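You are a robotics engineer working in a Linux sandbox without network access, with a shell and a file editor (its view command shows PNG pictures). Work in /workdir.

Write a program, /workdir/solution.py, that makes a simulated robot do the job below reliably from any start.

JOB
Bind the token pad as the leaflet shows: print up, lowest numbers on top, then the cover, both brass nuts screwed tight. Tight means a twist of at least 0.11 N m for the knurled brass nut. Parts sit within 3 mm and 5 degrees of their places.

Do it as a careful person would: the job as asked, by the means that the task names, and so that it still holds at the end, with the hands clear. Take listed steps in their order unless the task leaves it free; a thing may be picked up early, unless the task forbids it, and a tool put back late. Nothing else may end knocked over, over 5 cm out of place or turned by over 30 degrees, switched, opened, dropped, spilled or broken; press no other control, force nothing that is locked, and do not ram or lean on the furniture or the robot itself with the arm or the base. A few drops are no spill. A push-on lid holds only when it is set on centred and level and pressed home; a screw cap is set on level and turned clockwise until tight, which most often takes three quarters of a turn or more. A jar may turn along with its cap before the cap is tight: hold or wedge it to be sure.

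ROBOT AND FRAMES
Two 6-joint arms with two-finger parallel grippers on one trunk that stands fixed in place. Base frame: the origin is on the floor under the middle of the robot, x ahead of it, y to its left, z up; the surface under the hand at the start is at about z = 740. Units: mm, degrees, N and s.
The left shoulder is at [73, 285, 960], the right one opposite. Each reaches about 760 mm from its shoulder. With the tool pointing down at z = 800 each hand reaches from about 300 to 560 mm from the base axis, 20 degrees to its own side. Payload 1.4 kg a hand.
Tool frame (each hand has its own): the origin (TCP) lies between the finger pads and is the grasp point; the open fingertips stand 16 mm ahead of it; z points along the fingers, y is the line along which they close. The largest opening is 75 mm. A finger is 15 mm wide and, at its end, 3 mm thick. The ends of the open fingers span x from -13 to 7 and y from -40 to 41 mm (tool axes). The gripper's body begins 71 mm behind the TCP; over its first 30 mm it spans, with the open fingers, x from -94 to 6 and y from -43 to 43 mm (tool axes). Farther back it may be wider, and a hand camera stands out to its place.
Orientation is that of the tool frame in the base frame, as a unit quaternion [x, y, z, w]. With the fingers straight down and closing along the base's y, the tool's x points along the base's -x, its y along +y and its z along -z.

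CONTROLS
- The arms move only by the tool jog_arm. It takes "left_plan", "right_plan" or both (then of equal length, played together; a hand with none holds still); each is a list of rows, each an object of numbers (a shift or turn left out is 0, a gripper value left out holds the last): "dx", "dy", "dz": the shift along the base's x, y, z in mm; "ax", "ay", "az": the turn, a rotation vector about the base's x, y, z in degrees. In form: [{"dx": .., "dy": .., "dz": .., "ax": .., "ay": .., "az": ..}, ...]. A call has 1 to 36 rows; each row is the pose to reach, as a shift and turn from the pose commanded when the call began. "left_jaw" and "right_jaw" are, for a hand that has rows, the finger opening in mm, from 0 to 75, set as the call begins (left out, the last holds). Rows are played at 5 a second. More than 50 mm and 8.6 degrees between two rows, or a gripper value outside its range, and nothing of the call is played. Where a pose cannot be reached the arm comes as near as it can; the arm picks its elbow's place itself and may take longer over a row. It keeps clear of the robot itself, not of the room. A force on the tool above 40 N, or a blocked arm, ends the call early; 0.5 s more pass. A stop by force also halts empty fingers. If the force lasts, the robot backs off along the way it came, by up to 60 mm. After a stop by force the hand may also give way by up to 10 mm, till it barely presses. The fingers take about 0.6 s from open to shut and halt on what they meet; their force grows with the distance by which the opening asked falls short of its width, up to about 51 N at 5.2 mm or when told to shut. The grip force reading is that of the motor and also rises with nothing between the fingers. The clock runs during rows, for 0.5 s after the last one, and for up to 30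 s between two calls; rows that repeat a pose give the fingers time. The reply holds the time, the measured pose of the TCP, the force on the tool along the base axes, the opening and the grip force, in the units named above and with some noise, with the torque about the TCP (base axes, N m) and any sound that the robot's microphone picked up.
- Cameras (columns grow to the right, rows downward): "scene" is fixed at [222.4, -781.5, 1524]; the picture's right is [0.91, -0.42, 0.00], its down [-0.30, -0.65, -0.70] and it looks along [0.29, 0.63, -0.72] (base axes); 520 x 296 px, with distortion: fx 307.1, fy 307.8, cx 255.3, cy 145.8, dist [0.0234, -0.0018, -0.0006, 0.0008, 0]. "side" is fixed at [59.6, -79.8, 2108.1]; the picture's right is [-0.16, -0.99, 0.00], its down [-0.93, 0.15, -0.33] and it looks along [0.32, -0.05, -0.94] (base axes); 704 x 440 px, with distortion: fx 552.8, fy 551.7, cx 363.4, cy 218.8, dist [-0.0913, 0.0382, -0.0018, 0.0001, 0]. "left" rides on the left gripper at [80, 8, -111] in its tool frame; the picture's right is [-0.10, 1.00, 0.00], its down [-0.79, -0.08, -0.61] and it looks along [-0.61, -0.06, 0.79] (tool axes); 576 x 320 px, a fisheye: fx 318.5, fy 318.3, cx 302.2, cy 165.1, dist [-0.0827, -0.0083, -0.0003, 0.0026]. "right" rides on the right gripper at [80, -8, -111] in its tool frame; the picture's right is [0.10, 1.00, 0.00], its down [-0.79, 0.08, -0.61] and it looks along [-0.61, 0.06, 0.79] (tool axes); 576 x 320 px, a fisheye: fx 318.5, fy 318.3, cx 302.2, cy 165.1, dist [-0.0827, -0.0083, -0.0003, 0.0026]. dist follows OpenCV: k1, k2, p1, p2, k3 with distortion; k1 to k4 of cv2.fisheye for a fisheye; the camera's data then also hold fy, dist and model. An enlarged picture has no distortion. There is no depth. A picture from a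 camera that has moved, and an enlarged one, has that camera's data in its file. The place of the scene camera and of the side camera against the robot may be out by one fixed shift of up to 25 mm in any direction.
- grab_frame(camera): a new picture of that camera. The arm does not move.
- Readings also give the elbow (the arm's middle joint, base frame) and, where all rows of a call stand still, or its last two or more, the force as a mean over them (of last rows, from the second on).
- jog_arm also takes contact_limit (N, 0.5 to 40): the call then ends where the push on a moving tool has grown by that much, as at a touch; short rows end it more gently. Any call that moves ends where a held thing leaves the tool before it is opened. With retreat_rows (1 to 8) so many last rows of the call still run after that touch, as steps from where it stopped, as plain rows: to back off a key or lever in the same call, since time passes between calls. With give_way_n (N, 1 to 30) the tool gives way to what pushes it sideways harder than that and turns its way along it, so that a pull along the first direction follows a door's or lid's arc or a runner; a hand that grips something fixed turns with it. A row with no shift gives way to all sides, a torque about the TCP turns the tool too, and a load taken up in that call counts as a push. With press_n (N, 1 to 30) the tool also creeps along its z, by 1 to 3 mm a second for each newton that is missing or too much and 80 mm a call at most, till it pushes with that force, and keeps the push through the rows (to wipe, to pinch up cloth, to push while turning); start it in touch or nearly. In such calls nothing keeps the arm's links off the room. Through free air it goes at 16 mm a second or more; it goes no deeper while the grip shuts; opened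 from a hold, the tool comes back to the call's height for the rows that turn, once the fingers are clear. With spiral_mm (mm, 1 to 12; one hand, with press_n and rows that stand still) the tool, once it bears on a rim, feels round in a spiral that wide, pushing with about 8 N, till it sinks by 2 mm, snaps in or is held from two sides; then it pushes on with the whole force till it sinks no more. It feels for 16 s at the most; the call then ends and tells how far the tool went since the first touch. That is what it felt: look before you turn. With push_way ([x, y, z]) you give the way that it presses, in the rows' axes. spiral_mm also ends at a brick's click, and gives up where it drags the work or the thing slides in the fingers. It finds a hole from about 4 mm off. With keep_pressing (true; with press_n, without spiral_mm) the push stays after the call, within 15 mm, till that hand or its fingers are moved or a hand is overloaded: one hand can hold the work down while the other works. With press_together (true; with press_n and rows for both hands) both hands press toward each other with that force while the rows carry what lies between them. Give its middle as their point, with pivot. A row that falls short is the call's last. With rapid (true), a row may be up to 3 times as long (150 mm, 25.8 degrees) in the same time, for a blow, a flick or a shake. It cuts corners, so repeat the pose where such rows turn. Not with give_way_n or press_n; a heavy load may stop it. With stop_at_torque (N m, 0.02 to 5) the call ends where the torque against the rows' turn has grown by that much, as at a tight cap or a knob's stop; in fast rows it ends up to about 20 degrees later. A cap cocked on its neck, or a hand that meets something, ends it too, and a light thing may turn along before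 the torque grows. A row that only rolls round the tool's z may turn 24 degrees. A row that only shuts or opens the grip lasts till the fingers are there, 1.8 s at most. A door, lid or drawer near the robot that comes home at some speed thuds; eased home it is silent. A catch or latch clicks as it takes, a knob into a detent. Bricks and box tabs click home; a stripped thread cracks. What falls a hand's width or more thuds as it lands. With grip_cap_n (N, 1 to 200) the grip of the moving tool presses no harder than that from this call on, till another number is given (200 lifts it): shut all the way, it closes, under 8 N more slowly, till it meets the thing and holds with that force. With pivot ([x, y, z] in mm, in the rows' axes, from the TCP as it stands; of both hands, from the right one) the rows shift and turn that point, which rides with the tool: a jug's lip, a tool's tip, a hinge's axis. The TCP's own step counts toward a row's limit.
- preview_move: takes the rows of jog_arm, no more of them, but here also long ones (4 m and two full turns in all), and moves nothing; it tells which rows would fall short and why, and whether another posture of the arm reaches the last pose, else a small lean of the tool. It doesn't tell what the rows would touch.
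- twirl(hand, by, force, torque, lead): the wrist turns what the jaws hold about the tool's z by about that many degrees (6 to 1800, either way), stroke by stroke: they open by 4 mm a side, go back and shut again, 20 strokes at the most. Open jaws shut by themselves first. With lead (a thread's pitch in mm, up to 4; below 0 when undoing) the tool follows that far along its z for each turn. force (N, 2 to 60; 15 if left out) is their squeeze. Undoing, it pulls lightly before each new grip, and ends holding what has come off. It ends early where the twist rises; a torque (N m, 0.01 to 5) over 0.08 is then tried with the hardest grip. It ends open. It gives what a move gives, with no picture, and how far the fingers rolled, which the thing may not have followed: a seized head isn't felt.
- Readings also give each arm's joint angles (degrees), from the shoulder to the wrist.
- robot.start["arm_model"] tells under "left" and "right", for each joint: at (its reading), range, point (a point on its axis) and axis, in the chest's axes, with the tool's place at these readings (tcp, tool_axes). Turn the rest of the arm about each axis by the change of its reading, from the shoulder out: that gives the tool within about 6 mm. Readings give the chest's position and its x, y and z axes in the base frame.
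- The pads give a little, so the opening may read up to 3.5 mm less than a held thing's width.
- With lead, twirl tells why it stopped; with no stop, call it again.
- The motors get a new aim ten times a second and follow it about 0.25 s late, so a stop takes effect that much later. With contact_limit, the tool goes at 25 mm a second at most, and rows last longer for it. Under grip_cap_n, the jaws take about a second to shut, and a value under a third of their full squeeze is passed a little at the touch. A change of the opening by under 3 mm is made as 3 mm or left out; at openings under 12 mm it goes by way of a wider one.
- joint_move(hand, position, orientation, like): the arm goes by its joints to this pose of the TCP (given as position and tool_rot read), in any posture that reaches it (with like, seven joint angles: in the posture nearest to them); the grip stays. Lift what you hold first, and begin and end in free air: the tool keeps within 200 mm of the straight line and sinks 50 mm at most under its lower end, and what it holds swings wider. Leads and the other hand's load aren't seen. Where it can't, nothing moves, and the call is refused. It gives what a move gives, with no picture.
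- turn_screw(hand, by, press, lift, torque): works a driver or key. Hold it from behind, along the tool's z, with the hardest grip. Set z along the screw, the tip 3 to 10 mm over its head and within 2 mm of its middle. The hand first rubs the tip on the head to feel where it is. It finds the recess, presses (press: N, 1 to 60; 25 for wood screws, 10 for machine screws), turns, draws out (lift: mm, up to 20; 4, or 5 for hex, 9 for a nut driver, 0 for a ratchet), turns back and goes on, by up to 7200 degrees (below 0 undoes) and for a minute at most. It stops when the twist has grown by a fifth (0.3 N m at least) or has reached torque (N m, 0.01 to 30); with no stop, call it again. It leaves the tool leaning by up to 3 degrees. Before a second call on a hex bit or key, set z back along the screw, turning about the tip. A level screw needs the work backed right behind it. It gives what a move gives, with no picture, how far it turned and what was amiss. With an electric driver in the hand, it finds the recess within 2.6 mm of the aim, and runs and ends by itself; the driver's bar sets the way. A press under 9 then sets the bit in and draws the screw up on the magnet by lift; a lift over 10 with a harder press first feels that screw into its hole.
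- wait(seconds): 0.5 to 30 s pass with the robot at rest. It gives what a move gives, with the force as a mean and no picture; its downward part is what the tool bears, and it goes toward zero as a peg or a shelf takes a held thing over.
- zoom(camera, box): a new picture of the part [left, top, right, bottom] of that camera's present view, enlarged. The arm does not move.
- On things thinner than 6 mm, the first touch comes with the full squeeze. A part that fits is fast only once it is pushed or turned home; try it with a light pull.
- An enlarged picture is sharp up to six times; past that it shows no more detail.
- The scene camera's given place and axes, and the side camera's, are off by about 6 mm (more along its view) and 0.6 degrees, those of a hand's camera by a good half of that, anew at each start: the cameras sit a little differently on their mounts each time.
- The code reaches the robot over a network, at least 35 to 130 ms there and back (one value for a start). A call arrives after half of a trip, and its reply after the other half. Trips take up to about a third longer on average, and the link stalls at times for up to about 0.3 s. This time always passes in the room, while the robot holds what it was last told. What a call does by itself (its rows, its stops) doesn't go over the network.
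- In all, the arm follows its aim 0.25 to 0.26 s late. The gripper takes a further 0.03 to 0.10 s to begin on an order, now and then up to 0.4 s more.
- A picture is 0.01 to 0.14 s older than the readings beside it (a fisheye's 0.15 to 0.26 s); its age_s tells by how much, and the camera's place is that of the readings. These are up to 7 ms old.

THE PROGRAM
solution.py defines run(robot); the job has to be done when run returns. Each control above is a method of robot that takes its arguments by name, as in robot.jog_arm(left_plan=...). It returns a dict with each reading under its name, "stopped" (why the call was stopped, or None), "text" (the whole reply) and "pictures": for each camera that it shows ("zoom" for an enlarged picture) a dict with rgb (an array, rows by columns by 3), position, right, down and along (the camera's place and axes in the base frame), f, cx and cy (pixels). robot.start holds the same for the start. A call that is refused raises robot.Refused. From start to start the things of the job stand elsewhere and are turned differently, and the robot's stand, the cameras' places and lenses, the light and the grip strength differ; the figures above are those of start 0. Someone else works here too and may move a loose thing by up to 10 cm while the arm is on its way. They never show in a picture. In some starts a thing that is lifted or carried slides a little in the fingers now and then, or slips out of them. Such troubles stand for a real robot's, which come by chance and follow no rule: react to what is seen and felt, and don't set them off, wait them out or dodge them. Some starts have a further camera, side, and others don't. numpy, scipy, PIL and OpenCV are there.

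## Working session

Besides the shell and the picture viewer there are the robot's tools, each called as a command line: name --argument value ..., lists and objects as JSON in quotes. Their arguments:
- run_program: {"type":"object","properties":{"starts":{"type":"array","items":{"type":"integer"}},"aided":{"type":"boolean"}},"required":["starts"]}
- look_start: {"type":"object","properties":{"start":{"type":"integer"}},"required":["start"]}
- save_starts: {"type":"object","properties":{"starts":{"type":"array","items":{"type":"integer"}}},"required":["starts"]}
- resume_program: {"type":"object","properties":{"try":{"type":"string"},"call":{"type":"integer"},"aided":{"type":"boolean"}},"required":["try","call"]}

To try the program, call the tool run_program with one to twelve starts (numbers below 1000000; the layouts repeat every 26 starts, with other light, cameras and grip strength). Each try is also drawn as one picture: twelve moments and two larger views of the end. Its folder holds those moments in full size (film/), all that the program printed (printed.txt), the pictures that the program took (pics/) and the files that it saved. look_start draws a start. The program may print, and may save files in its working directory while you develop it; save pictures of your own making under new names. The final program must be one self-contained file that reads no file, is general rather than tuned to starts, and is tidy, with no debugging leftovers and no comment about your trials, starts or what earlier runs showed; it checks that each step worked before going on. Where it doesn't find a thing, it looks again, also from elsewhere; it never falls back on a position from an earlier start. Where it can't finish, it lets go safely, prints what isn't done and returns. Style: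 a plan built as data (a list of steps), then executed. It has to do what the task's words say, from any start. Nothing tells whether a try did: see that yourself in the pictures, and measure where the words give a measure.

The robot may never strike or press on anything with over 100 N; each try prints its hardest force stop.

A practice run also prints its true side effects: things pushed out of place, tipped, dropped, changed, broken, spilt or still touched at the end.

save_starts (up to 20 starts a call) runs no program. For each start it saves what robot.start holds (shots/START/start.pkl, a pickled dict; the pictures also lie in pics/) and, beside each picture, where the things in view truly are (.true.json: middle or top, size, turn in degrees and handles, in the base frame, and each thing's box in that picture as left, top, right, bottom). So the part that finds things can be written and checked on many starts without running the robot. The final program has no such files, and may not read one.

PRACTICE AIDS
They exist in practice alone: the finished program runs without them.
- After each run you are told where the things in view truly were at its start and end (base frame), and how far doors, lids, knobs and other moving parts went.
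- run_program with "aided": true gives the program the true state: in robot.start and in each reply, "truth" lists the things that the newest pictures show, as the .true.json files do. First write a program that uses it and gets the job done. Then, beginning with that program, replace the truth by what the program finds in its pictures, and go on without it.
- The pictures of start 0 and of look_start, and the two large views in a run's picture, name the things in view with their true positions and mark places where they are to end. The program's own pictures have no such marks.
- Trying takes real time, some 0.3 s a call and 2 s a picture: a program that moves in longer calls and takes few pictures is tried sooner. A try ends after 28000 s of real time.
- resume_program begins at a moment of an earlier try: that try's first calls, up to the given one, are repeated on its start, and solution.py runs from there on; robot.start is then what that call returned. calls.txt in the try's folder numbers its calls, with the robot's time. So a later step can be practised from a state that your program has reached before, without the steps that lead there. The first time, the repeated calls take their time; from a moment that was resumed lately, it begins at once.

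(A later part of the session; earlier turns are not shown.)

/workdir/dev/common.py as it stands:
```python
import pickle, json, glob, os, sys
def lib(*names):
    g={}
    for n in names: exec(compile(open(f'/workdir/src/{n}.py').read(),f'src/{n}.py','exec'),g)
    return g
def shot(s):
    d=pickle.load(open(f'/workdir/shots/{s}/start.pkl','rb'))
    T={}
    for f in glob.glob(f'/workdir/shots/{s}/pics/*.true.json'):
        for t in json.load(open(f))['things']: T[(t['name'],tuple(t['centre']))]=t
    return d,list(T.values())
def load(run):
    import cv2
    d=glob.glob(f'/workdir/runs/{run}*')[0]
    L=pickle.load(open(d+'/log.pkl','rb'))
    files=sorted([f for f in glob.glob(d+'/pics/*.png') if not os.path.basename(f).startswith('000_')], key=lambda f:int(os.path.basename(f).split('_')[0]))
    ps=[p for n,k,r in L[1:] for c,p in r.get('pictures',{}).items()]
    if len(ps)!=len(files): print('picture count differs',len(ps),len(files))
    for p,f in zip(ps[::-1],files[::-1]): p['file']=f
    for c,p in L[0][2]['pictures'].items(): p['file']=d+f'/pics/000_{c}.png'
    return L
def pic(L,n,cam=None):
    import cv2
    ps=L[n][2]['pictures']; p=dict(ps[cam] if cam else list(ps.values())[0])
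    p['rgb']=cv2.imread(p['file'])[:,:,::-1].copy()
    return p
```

run_program --starts '[1001,1002,1003,1004,1005,1006,1007,1008,1009,1010]' --aided true

```text
start 1001: the program ran to its end; ended at 1942 s after 1111 calls; force stops 0; side effects: none; picture: runs/095_start1001/film.png
truly, at the start (base frame, mm): back board middle [472.0, -68.0, 767.0], turned 180.0 degrees; blue token wad middle [498.0, 115.0, 745.0], turned 0.0 degrees; green token wad middle [334.0, -229.0, 745.0], turned -180.0 degrees; yellow token wad middle [322.0, 166.0, 745.0], turned 9.0 degrees; pink token wad middle [663.0, -285.0, 745.0], turned 140.0 degrees; red pad cover middle [614.0, -112.0, 755.0], turned -97.0 degrees; knurled brass nut middle [499.0, 210.0, 745.0], turned -6.0 degrees; knurled brass nut middle [441.0, -155.0, 745.0], turned 78.0 degrees
truly, at the end (base frame, mm): back board middle [342.0, -28.0, 767.0], turned -98.0 degrees; blue token wad middle [342.0, -27.0, 749.0], turned -98.0 degrees; green token wad middle [342.0, -28.0, 759.0], turned -98.0 degrees; yellow token wad middle [342.0, -27.0, 769.0], turned -98.0 degrees; pink token wad middle [342.0, -27.0, 779.0], turned -98.0 degrees; red pad cover middle [342.0, -27.0, 785.0], turned -99.0 degrees; knurled brass nut middle [499.0, 210.0, 745.0], turned -6.0 degrees; knurled brass nut middle [367.0, 21.0, 792.0], turned -176.0 degrees
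Trouble: the green slipped from the right hand
Trouble: the pink slipped from the right hand
Trouble: the pink slipped from the left hand
Trouble: the cover slipped from the right hand
Trouble: the cover slipped from the left hand
Trouble: the cover slipped from the left hand
Trouble: the cover slipped from the left hand
Trouble: the nut slipped from the right hand
Trouble: the nut isn't where it was
Trouble: the nut slipped from the left hand
Trouble: a nut lay against a post
Done: the pad is bound
real 1856 calls 1111

start 1002: the program ran to its end; ended at 1978 s after 1139 calls; force stops 0; side effects: none; picture: runs/095_start1002/film.png
truly, at the start (base frame, mm): back board middle [482.0, -190.0, 767.0], turned -93.0 degrees; blue token wad middle [665.0, 80.0, 745.0], turned 161.0 degrees; green token wad middle [489.0, -477.0, 745.0], turned -71.0 degrees; yellow token wad middle [337.0, -20.0, 745.0], turned 11.0 degrees; pink token wad middle [628.0, -400.0, 745.0], turned 72.0 degrees; red pad cover middle [607.0, -90.0, 755.0], turned -80.0 degrees; knurled brass nut middle [485.0, -43.0, 745.0], turned -89.0 degrees; knurled brass nut middle [465.0, -328.0, 745.0], turned 79.0 degrees
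truly, at the end (base frame, mm): back board middle [444.0, -177.0, 767.0], turned 111.0 degrees; blue token wad middle [444.0, -177.0, 749.0], turned 111.0 degrees; green token wad middle [444.0, -177.0, 759.0], turned 111.0 degrees; yellow token wad middle [444.0, -177.0, 769.0], turned 111.0 degrees; pink token wad middle [444.0, -177.0, 779.0], turned 111.0 degrees; red pad cover middle [444.0, -177.0, 785.0], turned 111.0 degrees; knurled brass nut middle [447.0, -231.0, 792.0], turned 20.0 degrees; knurled brass nut middle [465.0, -328.0, 745.0], turned 79.0 degrees
Trouble: the green slipped from the right hand
Trouble: the pink slipped from the right hand
Trouble: the pink slipped from the right hand
Trouble: the cover slipped from the right hand
Trouble: the cover slipped from the right hand
Trouble: the nut slipped from the right hand
Trouble: the nut slipped from the right hand
Done: the pad is bound
real 1888 calls 1139

start 1003: the program ran to its end; ended at 2300 s after 1243 calls; force stops 0; side effects: none; picture: runs/095_start1003/film.png
truly, at the start (base frame, mm): back board middle [400.0, -106.0, 767.0], turned -121.0 degrees; blue token wad middle [571.0, 43.0, 745.0], turned -75.0 degrees; green token wad middle [483.0, -292.0, 745.0], turned 29.0 degrees; yellow token wad middle [563.0, 222.0, 745.0], turned 64.0 degrees; pink token wad middle [682.0, -455.0, 745.0], turned -176.0 degrees; red pad cover middle [664.0, -89.0, 755.0], turned -93.0 degrees; knurled brass nut middle [394.0, 76.0, 745.0], turned 125.0 degrees; knurled brass nut middle [663.0, -270.0, 745.0], turned 132.0 degrees
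truly, at the end (base frame, mm): back board middle [294.0, -17.0, 767.0], turned -121.0 degrees; blue token wad middle [294.0, -16.0, 749.0], turned -120.0 degrees; green token wad middle [294.0, -17.0, 759.0], turned -120.0 degrees; yellow token wad middle [294.0, -17.0, 769.0], turned -121.0 degrees; pink token wad middle [294.0, -16.0, 779.0], turned -121.0 degrees; red pad cover middle [294.0, -16.0, 785.0], turned -121.0 degrees; knurled brass nut middle [336.0, 19.0, 792.0], turned 100.0 degrees; knurled brass nut middle [663.0, -270.0, 745.0], turned 132.0 degrees
Trouble: the green slipped from the right hand
Trouble: the green slipped from the left hand
Trouble: the pink slipped from the right hand
Trouble: the pink slipped from the right hand
Trouble: the cover slipped from the right hand
Trouble: the cover slipped from the right hand
Trouble: the cover isn't where it was
Trouble: the cover isn't where it was
Trouble: the cover isn't where it was
Trouble: the cover isn't where it was
Trouble: the cover slipped from the left hand
Trouble: the cover slipped from the left hand
Trouble: the nut slipped from the left hand
Trouble: the nut slipped from the left hand
Done: the pad is bound
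real 2179 calls 1243

start 1004: the program ran to its end; ended at 2235 s after 1268 calls; force stops 0; side effects: none; picture: runs/095_start1004/film.png
truly, at the start (base frame, mm): back board middle [519.0, -85.0, 767.0], turned -76.0 degrees; blue token wad middle [336.0, 141.0, 745.0], turned 133.0 degrees; green token wad middle [351.0, -183.0, 745.0], turned -19.0 degrees; yellow token wad middle [376.0, -30.0, 745.0], turned 108.0 degrees; pink token wad middle [549.0, -299.0, 745.0], turned 61.0 degrees; red pad cover middle [611.0, -73.0, 755.0], turned -92.0 degrees; knurled brass nut middle [498.0, 126.0, 745.0], turned 97.0 degrees; knurled brass nut middle [669.0, -332.0, 745.0], turned 136.0 degrees; cover rest middle [611.0, -73.0, 747.0], turned -92.0 degrees
truly, at the end (base frame, mm): back board middle [340.0, -181.0, 767.0], turned 66.0 degrees; blue token wad middle [340.0, -181.0, 749.0], turned 66.0 degrees; green token wad middle [340.0, -181.0, 759.0], turned 66.0 degrees; yellow token wad middle [340.0, -181.0, 769.0], turned 66.0 degrees; pink token wad middle [340.0, -181.0, 779.0], turned 66.0 degrees; red pad cover middle [340.0, -181.0, 785.0], turned 66.0 degrees; knurled brass nut middle [304.0, -221.0, 792.0], turned -157.0 degrees; knurled brass nut middle [669.0, -332.0, 745.0], turned 136.0 degrees
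Trouble: the green slipped from the right hand
Trouble: the pink slipped from the right hand
Trouble: the pink slipped from the right hand
Trouble: the cover slipped from the right hand
Trouble: the fingers haven't got the cover
Trouble: the cover slipped from the right hand
Trouble: the cover slipped from the right hand
Trouble: the nut slipped from the right hand
Trouble: the nut doesn't come to lie handily
Trouble: the nut slipped from the right hand
Trouble: a nut lay against a post
Done: the pad is bound
real 2161 calls 1268

start 1005: the program ran to its end; ended at 1231 s after 722 calls; force stops 4, the hardest at 49 N; side effects: none; picture: runs/095_start1005/film.png
truly, at the start (base frame, mm): back board middle [516.0, -98.0, 767.0], turned -119.0 degrees; blue token wad middle [578.0, 242.0, 745.0], turned -112.0 degrees; green token wad middle [317.0, -237.0, 745.0], turned 26.0 degrees; yellow token wad middle [424.0, 82.0, 745.0], turned -112.0 degrees; pink token wad middle [535.0, -440.0, 745.0], turned 53.0 degrees; red pad cover middle [683.0, -171.0, 755.0], turned -65.0 degrees; knurled brass nut middle [380.0, 249.0, 745.0], turned -68.0 degrees; knurled brass nut middle [519.0, -207.0, 745.0], turned 57.0 degrees; cover rest middle [683.0, -171.0, 747.0], turned -65.0 degrees
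truly, at the end (base frame, mm): back board middle [191.0, 97.0, 767.0], turned -96.0 degrees; blue token wad middle [192.0, 97.0, 749.0], turned -96.0 degrees; green token wad middle [191.0, 97.0, 759.0], turned -96.0 degrees; yellow token wad middle [191.0, 97.0, 769.0], turned -96.0 degrees; pink token wad middle [281.0, -119.0, 745.0], turned -100.0 degrees; red pad cover middle [683.0, -171.0, 755.0], turned -65.0 degrees; knurled brass nut middle [380.0, 249.0, 745.0], turned -68.0 degrees; knurled brass nut middle [519.0, -207.0, 745.0], turned 57.0 degrees
Trouble: the green slipped from the right hand
Trouble: the pink slipped from the right hand
Trouble: the pink slipped from the right hand
Trouble: the pink slipped from the right hand
Trouble: the fingers don't get down beside the pink
Trouble: the fingers don't get down beside the pink
Trouble: the fingers don't get down beside the pink
Trouble: the fingers don't get down beside the pink
Trouble: the fingers don't get down beside the pink
Trouble: the fingers don't get down beside the pink
Trouble: the pink slipped from the left hand
Trouble: the posts can't be seen past the hand
Trouble: the left hand doesn't get to where it should
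Not done: put the pink wad on the posts; put the cover on; screw the first nut tight
real 1094 calls 722

start 1006: the program ran to its end; ended at 1908 s after 1190 calls; force stops 0; side effects: none; picture: runs/095_start1006/film.png
truly, at the start (base frame, mm): back board middle [434.0, 162.0, 767.0], turned -21.0 degrees; blue token wad middle [616.0, 91.0, 745.0], turned -166.0 degrees; green token wad middle [402.0, -330.0, 745.0], turned -83.0 degrees; yellow token wad middle [321.0, -8.0, 745.0], turned 161.0 degrees; pink token wad middle [620.0, -262.0, 745.0], turned -49.0 degrees; red pad cover middle [531.0, -60.0, 755.0], turned -111.0 degrees; knurled brass nut middle [567.0, 212.0, 745.0], turned -7.0 degrees; knurled brass nut middle [585.0, -499.0, 745.0], turned -168.0 degrees
truly, at the end (base frame, mm): back board middle [435.0, 166.0, 767.0], turned -28.0 degrees; blue token wad middle [435.0, 167.0, 749.0], turned -28.0 degrees; green token wad middle [434.0, 166.0, 759.0], turned -28.0 degrees; yellow token wad middle [434.0, 167.0, 769.0], turned -28.0 degrees; pink token wad middle [434.0, 166.0, 779.0], turned -28.0 degrees; red pad cover middle [434.0, 166.0, 785.0], turned -28.0 degrees; knurled brass nut middle [397.0, 205.0, 792.0], turned -42.0 degrees; knurled brass nut middle [585.0, -499.0, 745.0], turned -168.0 degrees
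Trouble: the blue slipped from the left hand
Trouble: the green slipped from the left hand
Trouble: the green slipped from the right hand
Trouble: the pink slipped from the left hand
Trouble: the pink slipped from the left hand
Trouble: the cover slipped from the left hand
Trouble: the cover slipped from the left hand
Trouble: the cover slipped from the left hand
Trouble: the nut slipped from the left hand
Trouble: the nut slipped from the left hand
Trouble: the nut slipped from the left hand
Done: the pad is bound
real 1858 calls 1190

start 1007: the program ran to its end; ended at 1578 s after 949 calls; force stops 0; side effects: none; picture: runs/095_start1007/film.png
truly, at the start (base frame, mm): back board middle [485.0, 65.0, 767.0], turned -132.0 degrees; blue token wad middle [615.0, 340.0, 745.0], turned -54.0 degrees; green token wad middle [364.0, -203.0, 745.0], turned -73.0 degrees; yellow token wad middle [404.0, 311.0, 745.0], turned -74.0 degrees; pink token wad middle [617.0, -106.0, 745.0], turned 44.0 degrees; red pad cover middle [635.0, 130.0, 755.0], turned -62.0 degrees; knurled brass nut middle [490.0, 337.0, 745.0], turned -36.0 degrees; knurled brass nut middle [254.0, 30.0, 745.0], turned -75.0 degrees; cover rest middle [635.0, 130.0, 747.0], turned -62.0 degrees
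truly, at the end (base frame, mm): back board middle [429.0, 88.0, 767.0], turned 81.0 degrees; blue token wad middle [428.0, 88.0, 749.0], turned 81.0 degrees; green token wad middle [429.0, 88.0, 759.0], turned 81.0 degrees; yellow token wad middle [429.0, 87.0, 769.0], turned 81.0 degrees; pink token wad middle [429.0, 87.0, 779.0], turned 81.0 degrees; red pad cover middle [429.0, 88.0, 785.0], turned 81.0 degrees; knurled brass nut middle [387.0, 64.0, 745.0], turned -85.0 degrees; knurled brass nut middle [404.0, 21.0, 797.0], turned 5.0 degrees
Trouble: the green slipped from the right hand
Trouble: the pink slipped from the left hand
Trouble: the pink slipped from the left hand
Trouble: the cover slipped from the left hand
Trouble: the cover slipped from the left hand
Trouble: the nut slipped from the left hand
Trouble: the nut isn't where it was
Trouble: the nut isn't where it was
Trouble: the nut isn't where it was
Trouble: the nut isn't where it was
Trouble: the nut isn't where it was
Trouble: the nut isn't where it was
Trouble: the nut slipped from the left hand
Trouble: no hand gets at the nut where it lies
Trouble: no hand gets at the nut where it lies
Trouble: no hand gets at the nut where it lies
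Trouble: no hand gets at the nut where it lies
Not done: screw the first nut tight
real 1376 calls 949

start 1008: the program ran to its end; ended at 2190 s after 1244 calls; force stops 0; side effects: none; picture: runs/095_start1008/film.png
truly, at the start (base frame, mm): back board middle [479.0, -94.0, 767.0], turned 146.0 degrees; blue token wad middle [635.0, 127.0, 745.0], turned -104.0 degrees; green token wad middle [370.0, -351.0, 745.0], turned 29.0 degrees; yellow token wad middle [400.0, 198.0, 745.0], turned 58.0 degrees; pink token wad middle [592.0, -368.0, 745.0], turned 15.0 degrees; red pad cover middle [630.0, -59.0, 755.0], turned -87.0 degrees; knurled brass nut middle [402.0, 58.0, 745.0], turned 20.0 degrees; knurled brass nut middle [588.0, -267.0, 745.0], turned 42.0 degrees
truly, at the end (base frame, mm): back board middle [344.0, -158.0, 767.0], turned 160.0 degrees; blue token wad middle [344.0, -158.0, 749.0], turned 159.0 degrees; green token wad middle [344.0, -157.0, 759.0], turned 160.0 degrees; yellow token wad middle [344.0, -158.0, 769.0], turned 160.0 degrees; pink token wad middle [344.0, -158.0, 779.0], turned 160.0 degrees; red pad cover middle [344.0, -158.0, 785.0], turned 161.0 degrees; knurled brass nut middle [387.0, -192.0, 792.0], turned 174.0 degrees; knurled brass nut middle [588.0, -267.0, 745.0], turned 42.0 degrees
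Trouble: the green slipped from the right hand
Trouble: the pink slipped from the right hand
Trouble: the pink isn't where it was
Trouble: the fingers haven't got the pink
Trouble: the pink slipped from the right hand
Trouble: the pink isn't where it was
Trouble: the pink isn't where it was
Trouble: the cover slipped from the right hand
Trouble: the cover slipped from the right hand
Trouble: the nut slipped from the right hand
Trouble: the nut slipped from the right hand
Done: the pad is bound
real 2098 calls 1244

start 1009: the program ran to its end; ended at 1661 s after 979 calls; force stops 0; side effects: none; picture: runs/095_start1009/film.png
truly, at the start (base frame, mm): back board middle [463.0, 4.0, 767.0], turned -91.0 degrees; blue token wad middle [619.0, 367.0, 745.0], turned -17.0 degrees; green token wad middle [333.0, -40.0, 745.0], turned -103.0 degrees; yellow token wad middle [376.0, 205.0, 745.0], turned -62.0 degrees; pink token wad middle [644.0, -168.0, 745.0], turned 90.0 degrees; red pad cover middle [603.0, 35.0, 755.0], turned -103.0 degrees; knurled brass nut middle [512.0, 199.0, 745.0], turned -40.0 degrees; knurled brass nut middle [411.0, -136.0, 745.0], turned 117.0 degrees
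truly, at the end (base frame, mm): back board middle [450.0, 83.0, 767.0], turned 61.0 degrees; blue token wad middle [450.0, 82.0, 749.0], turned 61.0 degrees; green token wad middle [451.0, 83.0, 759.0], turned 61.0 degrees; yellow token wad middle [450.0, 83.0, 769.0], turned 62.0 degrees; pink token wad middle [453.0, 59.0, 779.0], turned 61.0 degrees; red pad cover middle [450.0, 82.0, 785.0], turned 61.0 degrees; knurled brass nut middle [404.0, 8.0, 745.0], turned -52.0 degrees; knurled brass nut middle [410.0, 46.0, 792.0], turned -24.0 degrees
Trouble: the green slipped from the left hand
Trouble: the pink slipped from the left hand
Trouble: the posts can't be made out
Trouble: the cover slipped from the left hand
Trouble: the nut slipped from the left hand
Trouble: the nut isn't where it was
Trouble: the nut slipped from the left hand
Done: the pad is bound
real 1650 calls 979

start 1010: the program ran to its end; ended at 1978 s after 1185 calls; force stops 0; side effects: none; picture: runs/095_start1010/film.png
truly, at the start (base frame, mm): back board middle [463.0, -104.0, 767.0], turned 64.0 degrees; blue token wad middle [603.0, 103.0, 745.0], turned -25.0 degrees; green token wad middle [368.0, -287.0, 745.0], turned -88.0 degrees; yellow token wad middle [394.0, 68.0, 745.0], turned -170.0 degrees; pink token wad middle [615.0, -313.0, 745.0], turned -148.0 degrees; red pad cover middle [572.0, -116.0, 755.0], turned -89.0 degrees; knurled brass nut middle [466.0, 321.0, 745.0], turned 39.0 degrees; knurled brass nut middle [307.0, -362.0, 745.0], turned -15.0 degrees; cover rest middle [572.0, -116.0, 747.0], turned -89.0 degrees
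truly, at the end (base frame, mm): back board middle [426.0, -92.0, 767.0], turned 107.0 degrees; blue token wad middle [427.0, -92.0, 749.0], turned 107.0 degrees; green token wad middle [427.0, -92.0, 759.0], turned 107.0 degrees; yellow token wad middle [427.0, -92.0, 769.0], turned 108.0 degrees; pink token wad middle [427.0, -92.0, 779.0], turned 108.0 degrees; red pad cover middle [427.0, -92.0, 785.0], turned 108.0 degrees; knurled brass nut middle [466.0, 321.0, 745.0], turned 39.0 degrees; knurled brass nut middle [426.0, -147.0, 792.0], turned 122.0 degrees; cover rest middle [572.0, -116.0, 747.0], turned -89.0 degrees
Trouble: the green slipped from the right hand
Trouble: the pink slipped from the right hand
Trouble: the pink slipped from the right hand
Trouble: the cover slipped from the right hand
Trouble: the cover slipped from the right hand
Trouble: the fingers haven't got the cover
Trouble: the fingers haven't got the cover
Trouble: the nut slipped from the right hand
Trouble: the nut slipped from the right hand
Done: the pad is bound
real 1983 calls 1185
```

```bash
cd /workdir; n=$(grep -n "DROP pink" runs/095_start1009/dbg.txt | head -1 | cut -d: -f1); sed -n "$n,$((n+70))p" runs/095_start1009/dbg.txt | grep -v -E " cal | fit [a-z]* False" | cut -c1-150 | head -36
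```

```text
390 DROP pink [-24. -11.  16.] -> [-22. -16.  39.] yaw -1 tilt 0
Trouble: the pink slipped from the left hand
394 fit pink True [0.17 0.17 0.95 0.84 0.38 0.06] [486.91  57.82 746.08] 63.14 tilt 23.13 [20.    0.08  0.15]
399 fit pink True [0.92 1.   0.91 1.   0.88 1.  ] [463.05  57.72 783.5 ] 63.08 tilt 0.1 [6.   0.61 0.15]
399 seat pink [-0.25 -0.2 ] 0.1004492207048089 False
400 travel miss [-1.47  0.62 -5.12  0.03  0.8   0.13]
403 fit pink True [1.   0.12 0.95 0.05 0.06 0.  ] [467.29  56.09 781.61] -119.56 tilt 10.01 [6.   0.08 0.14]
403 fit pink True [1.   0.12 0.95 0.09 0.06 0.06] [467.44  56.03 781.55] -119.64 tilt 10.34 [20.    0.22  0.14]
403 fit pink True [1.   0.12 0.95 0.09 0.06 0.06] [467.44  56.05 781.57] -119.64 tilt 10.36 [20.    0.25  0.14]
403 fit pink True [1.   0.12 0.95 0.09 0.06 0.  ] [467.44  56.04 781.56] -119.64 tilt 10.36 [20.    0.22  0.14]
403 fit pink True [1.   0.12 0.95 0.14 0.06 0.  ] [467.47  56.01 781.52] -119.65 tilt 10.4 [20.    0.22  0.14]
403 fit pink True [1.   0.12 0.95 0.11 0.06 0.  ] [467.49  55.99 781.49] -119.66 tilt 10.42 [20.    0.22  0.14]
403 fit pink True [1.   0.12 0.95 0.09 0.06 0.  ] [467.45  56.03 781.54] -119.65 tilt 10.36 [20.    0.22  0.14]
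403 fit pink True [0.08 0.04 0.98 0.52 0.06 0.06] [455.88  61.42 786.56] 63.07 tilt 70.18 [20.    0.42  0.14]
403 unseen pink [0, 1]
407 fit pink True [0.88 1.   0.84 1.   0.81 1.  ] [463.55  57.38 783.95] 63.07 tilt 0.19 [6.   0.64 0.14]
408 round [419.92  45.01 795.  ] tilt 0.0 score 0.56 found 1.0 err 0.052
409 round [474.74 112.66 795.  ] tilt 0.0 score 0.49 found 0.96 err 0.063
409 unseen pink [0]
411 travel miss [-2.65  0.03 -6.07  0.05  0.6  -0.04]
414 fit pink True [0.92 1.   1.   1.   1.   1.  ] [462.46  56.63 783.84] 63.04 tilt 0.18 [6.   0.61 0.14]
415 round [422.83  16.61 795.  ] tilt 0.0 score 0.53 found 1.0 err 0.069
415 unseen pink []
416 CHECKPOINT pink5 416
419 fit cover True [1.   0.33 0.93 1.   1.   1.  ] [603.58  36.3  757.33] -102.87 tilt 0.44 [6.   1.   0.11]
419 seat cover [-29.13 -29.37] 0.4374863456651251 False
419 move cover False right 81 grip [26.36 -0.   11.26] 180 45 to [340.  90. 743.] -120 stance 0
423 fit cover True [1.   1.   1.   1.   0.81 1.  ] [604.3   38.12 756.91] -102.77 tilt 0.49 [6.   1.   0.12]
426 fit cover True [1. 1. 1. 1. 1. 1.] [604.24  37.71 756.35] -102.81 tilt 0.53 [6.   1.   0.11]
427 at grasp [-0.63 -0.48 -0.3   0.18 -0.04  0.01] [-2.7 -1.1  0.3]
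428 shut [-2.12 -0.54 -3.39 -0.28  0.33  0.16] 53.0 17.9
432 fit cover True [0.25 1.   0.57 0.68 1.   1.  ] [601.37  39.12 835.38] -102.69 tilt 1.48 []
432 inhand [-0.86 -2.06  0.4  -0.15 -0.23 -0.12]
435 fit cover True [0.42 0.83 0.59 0.68 1.   0.5 ] [341.64  91.17 824.31] -120.33 tilt 1.6 []
435 inhand [-0.96 -0.22  0.23 -0.16  0.03  0.17]
437 lowered [ 0.15 -0.68  1.75  0.03  0.1  -0.02] [0.2 0.2 0.1]
```

```bash
cd /workdir/dev && python3 v2.py 095_start1009 3 0.6 1 407-415; cat ../runs/083*/dbg.txt ../runs/089*/dbg.txt ../runs/095*/dbg.txt | grep -B2 unseen | grep round | sed 's/.*score //' | awk '{print $1}' | sort -n | uniq -c | head -20
```

```text
      1 0.39
      1 0.45
      1 0.48
      1 0.49
      1 0.52
      2 0.53
      1 0.54
      1 0.55
      1 0.56
      2 0.59
      1 0.63
      1 0.64
      1 0.65
      3 0.66
      3 0.67
      2 0.68
      2 0.69
      1 0.7
      3 0.71
      2 0.72
```

View /workdir/dev/t.png

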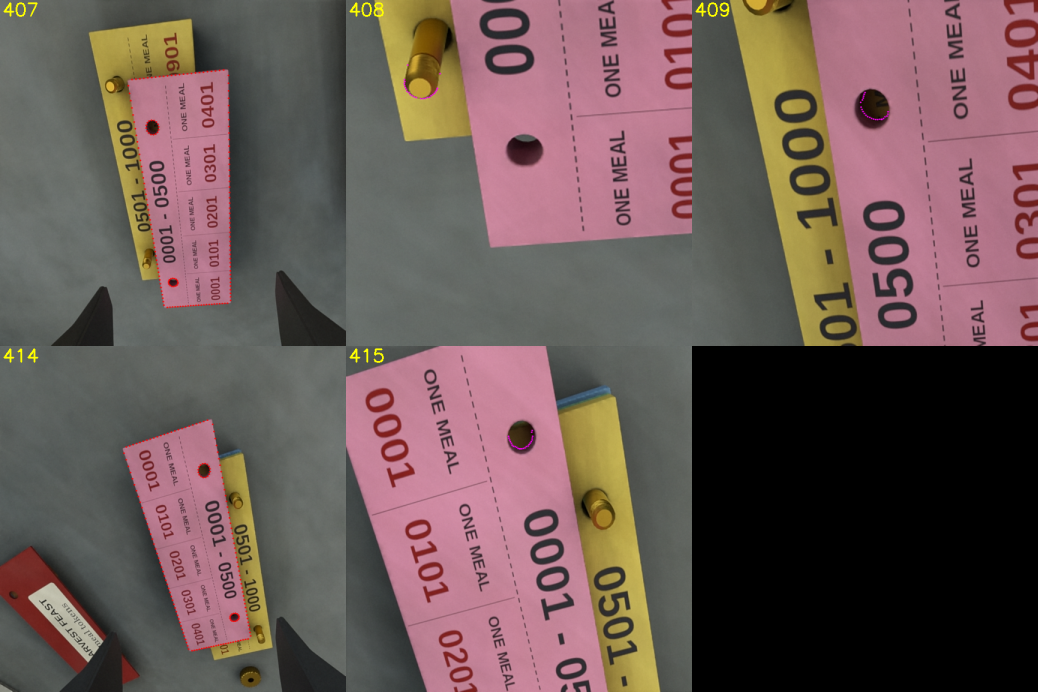

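```bash
cd /workdir && wc -l src/* && cat src/h_stack.py
```

```text
   181 src/a_geom.py
    44 src/b_cam.py
   460 src/c_vision.py
   385 src/d_robot.py
   223 src/e_bench.py
   229 src/f_plan.py
   323 src/g_work.py
   183 src/h_stack.py
   231 src/i_nuts.py
    45 src/j_main.py
  2304 total


# ------------------------------------------------------ building the stack

def bring_pad_near(bench):
    """Drags the pad to a better place if the hands can't work on it where it is."""
    for _ in range(4):
        if np.isfinite(site_costs(bench, bench.pad()[None])[0]):
            return
        top = bench.stack[-1]
        slide(bench, top, bench.locate(top, bench.pad()), lambda ends: 3 * site_costs(bench, ends))
    raise Trouble("the pad lies out of the hands' reach")


def find_loose(bench, name, hint):
    """A loose part's frame. One that doesn't show may be behind the pad, which is then dragged nearer."""
    try:
        return bench.locate(name, hint)
    except Unseen:
        pad = bench.locate(bench.stack[-1], bench.pad())
    nearer = shifted(pad, -70 * np.sign(pad[0, 1]) * pad[:3, 1])
    slide(bench, bench.stack[-1], pad, lambda ends: site_costs(bench, ends) + 3 * distance(ends, nearer))
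    return bench.locate(name, levelled(pad, TABLE + height_of(name)))


def place_board(bench):
    """Leaves the back board where it lies, unless the hands would work there at the limit of their reach."""
    for _ in range(3):
        frame = bench.locate("board", bench.slabs.get("board"))
        cost = site_costs(bench, frame[None])[0]
        debug('site', cost)
        if cost < 30:
            return
        spots, costs = free_spots(bench, "board", frame)
        costs += 3 * site_costs(bench, spots) + 0.1 * distance(spots, frame)
        move = best_move(bench, "board", frame, spots, costs, False)
        if move is None or site_costs(bench, move.ends[:1])[0] > cost - 15:
            break
        take(bench, "board", frame, move)
        lay_down(bench, move.arm, move.ends)
    bring_pad_near(bench)


def hovering(arm, pad):
    """The tool's pose that has the held slab a little above the posts of a pad."""
    return levelled(pad, TABLE + POST_TOP + THICKNESS[arm.part] + 18) @ inverse(arm.held)


def close_in(bench, arm, posts):
    """Both posts show only from far aside, and the arm's readings are exact only over short ways. So this
    sights the nearer post again from close by; gives the corrected frame, or None if the post isn't there."""
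    tool = hovering(arm, posts)
    head = min(apply(posts, HOLES), key=lambda head: np.linalg.norm(head - apply(tool, arm.lens.pose[:3, 3])))
    arm.travel(vantage(bench, arm, tool, head[None]))
    seen = sight_head(arm, head, 8)
    debug('close', None if seen is None else seen - head, (arm.tool() - tool)[:3, 3], unit(head - arm.eye()))
    return None if seen is None else shifted(posts, seen - head)


def aim_at_posts(bench, arm):
    """Looks past the held slab for the posts; gives the frame between their heads."""
    top = bench.stack[-1]
    for _ in range(4):
        bench.go(arm, vantage(bench, arm, hovering(arm, bench.pad()), bench.heads()))
        if inspect(arm) is None:
            raise Trouble(f"the {arm.part} can't be made out in the hand")
        posts = sight_posts(arm, bench.heads())
        posts = None if posts is None else close_in(bench, arm, posts)
        if posts is not None:
            bench.slabs[top] = levelled(posts, bench.level(top))
            return posts
        recheck_pad(bench, arm)
    raise Trouble("the posts can't be made out")


def descent(name, way):
    """The frames that a slab goes through against that of the posts' heads, and how deep its holes must get.
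    A hole's lower edge catches where a post's thread ends, if it rubs there. So a wad leans, and pushes
    the posts along the way it leans: then they only touch the holes' upper edges."""
    def at(depth, leaning, pushed):
        middle, lean = HOLES.mean(0), from_rotvec([5 * leaning, 3 * way * leaning, 0])
        place = pose(middle + [2.5 * way * pushed, -2.5 * pushed, -depth], lean)
        return place @ pose(THICKNESS[name] * UP - middle)

    if name == "cover":
        return [at(depth, 0, 0) for depth in (*np.arange(-4.5, 6), 6, 6)], 3.0
    frames = [at(depth, 1, np.clip((depth - 4) / 8, 0, 1)) for depth in range(-7, 14)]
    return frames + [at(14, 0.6, 1), at(15, 0.3, 1), at(16, 0, 1), at(16, 0, 1)], 11.0


def back_out(arm, depths):
    """Takes the slab off the posts with its deeper end first, lest it jam there and lift the pad."""
    high, low = apply(arm.tool() @ arm.held, HOLES)[np.argsort(depths)]
    angle = 1.4 * np.degrees(np.ptp(depths) / np.linalg.norm(low - high))
    arm.straight(pose(high, turn(np.cross(low - high, UP), angle)) @ pose(-high) @ arm.tool(), 1.5)
    arm.straight(shifted(arm.tool(), 25 * UP), 3)


def thread(bench, arm):
    """Brings the held slab's holes over the posts and down on them."""
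    name = arm.part
    for number, skew in enumerate((0, 0, 0.7, -0.7)):
        posts = aim_at_posts(bench, arm) @ flat_pose(0, 0, 0, skew)
        frames, needed = descent(name, (-1) ** (number + len(bench.stack)))
        for _ in range(3):
            if overhang(arm) + THICKNESS[name] < min(2.5, THICKNESS[name] / 3):
                raise Trouble(f"the {name} has slid to the fingers' ends")
            arm.settle(posts @ frames[0] @ inverse(arm.held), apply(arm.held, HOLES), 0.5)
            slid = inspect(arm)
            if slid is not None and slid < 1.2:
                break
        arm.play([posts @ frame @ inverse(arm.held) for frame in frames[1:]])
        seen = inspect(arm) is not None
        depths = posts[2, 3] - apply(arm.tool() @ arm.held, HOLES - THICKNESS[name] * UP)[:, 2]
        debug('RESULT', name, 'PASS' if depths.min() > needed else 'FAIL', depths, arm.reading('wrist_force'))
        if seen and depths.min() > min(needed, posts[2, 3] - bench.pad()[2, 3] - overhang(arm) - 2):
            return
        back_out(arm, depths)
    raise Trouble(f"the {name} doesn't go onto the posts")


def seat_gap(bench, name, frame):
    """How far a slab's holes are above their place on the pad."""
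    return apply(frame, HOLES)[:, 2].max() - bench.pad(THICKNESS[name])[2, 3]


def lies_flat(bench, name, frame, gap=2.2, tilt=1.6):
    debug('seat', name, apply(frame, HOLES)[:, 2] - bench.pad(THICKNESS[name])[2, 3], tilt_of(frame), bench.on_posts(frame))
    return seat_gap(bench, name, frame) < gap and tilt_of(frame) < tilt


def rub_down(bench, name, frame, length):
    """Rubs a slab that hangs on the posts to and fro with the fingertips, so that it drops; gives its frame."""
    spot, give = apply(frame, (0, (12 if name == "cover" else 20) - length, 0)), seat_gap(bench, name, frame)
    tools = np.array([pointing(spot + 16 * UP, yaw_of(frame) + yaw) for yaw in range(0, 360, 30)])
    tools = tools[[clearance(shifted(tool, -give * UP), bench.heads(), 0) > 4 for tool in tools]]
    costs = efforts(bench.arms, tools, np.eye(4)[None], 40)[..., 0]
    if not np.isfinite(costs).any():
        return frame
    hand, way = np.unravel_index(costs.argmin(), costs.shape)
    strokes = [length * heading(yaw_of(frame) + yaw) for yaw in (90, 270, 0, 180, 90, 270)]
    rub(bench, bench.arms[hand], tools[way], 6, strokes, give)
    return bench.locate(name, frame)


def shows_posts(bench, name, frame):
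    """Whether both posts show in a slab's holes. Its place doesn't tell: it may lie just beside them,
    and the pad may have been moved."""
    if not bench.on_posts(frame) and seat_gap(bench, name, frame) < -2.2:
        return False
    unseen = [0, 1]
    for arm, tool in itertools.islice(bench.overlooks(frame[:3, 3]), 4):
        bench.go(arm, tool)
        slab = bench.measure(arm, name, frame)
        unseen = [post for post in unseen if slab is None or sight_head(arm, bench.heads(slab)[post], 6) is None]
        debug('unseen', name, unseen)
        if not unseen:
            return True
    return False


def comes_home(bench, name, frame):
    """Whether a slab ends flat on the pad with the posts through it, after a rub if it hangs on them.
    The cover's last bit may be left to the nuts."""
    for length in (3, 7):
        if bench.on_posts(frame) and not is_propped(frame) and not lies_flat(bench, name, frame):
            frame = rub_down(bench, name, frame, length)
    slack = dict(gap=4.5, tilt=4.8) if name == "cover" else {}
    return lies_flat(bench, name, frame, **slack) and shows_posts(bench, name, frame)


def stack(bench, name):
    """Puts a slab over the posts, flat on what is there already."""
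    bring_pad_near(bench)
    if not comes_home(bench, name, find_loose(bench, name, bench.slabs.get(name))):
        arm = fetch(bench, name, bench.slabs[name], bench.pad(THICKNESS[name])[None], np.zeros(1))
        thread(bench, arm)
        seat = levelled(arm.tool() @ arm.held, bench.pad(THICKNESS[name])[2, 3])
        bench.slabs[bench.stack[-1]] = shifted(seat, -THICKNESS[name] * UP)
        if not comes_home(bench, name, set_down(bench, arm, seat)):
            raise Trouble(f"the {name} doesn't lie flat on the pad")
    del bench.slabs[bench.stack[-1]]
    bench.stack.append(name)
```

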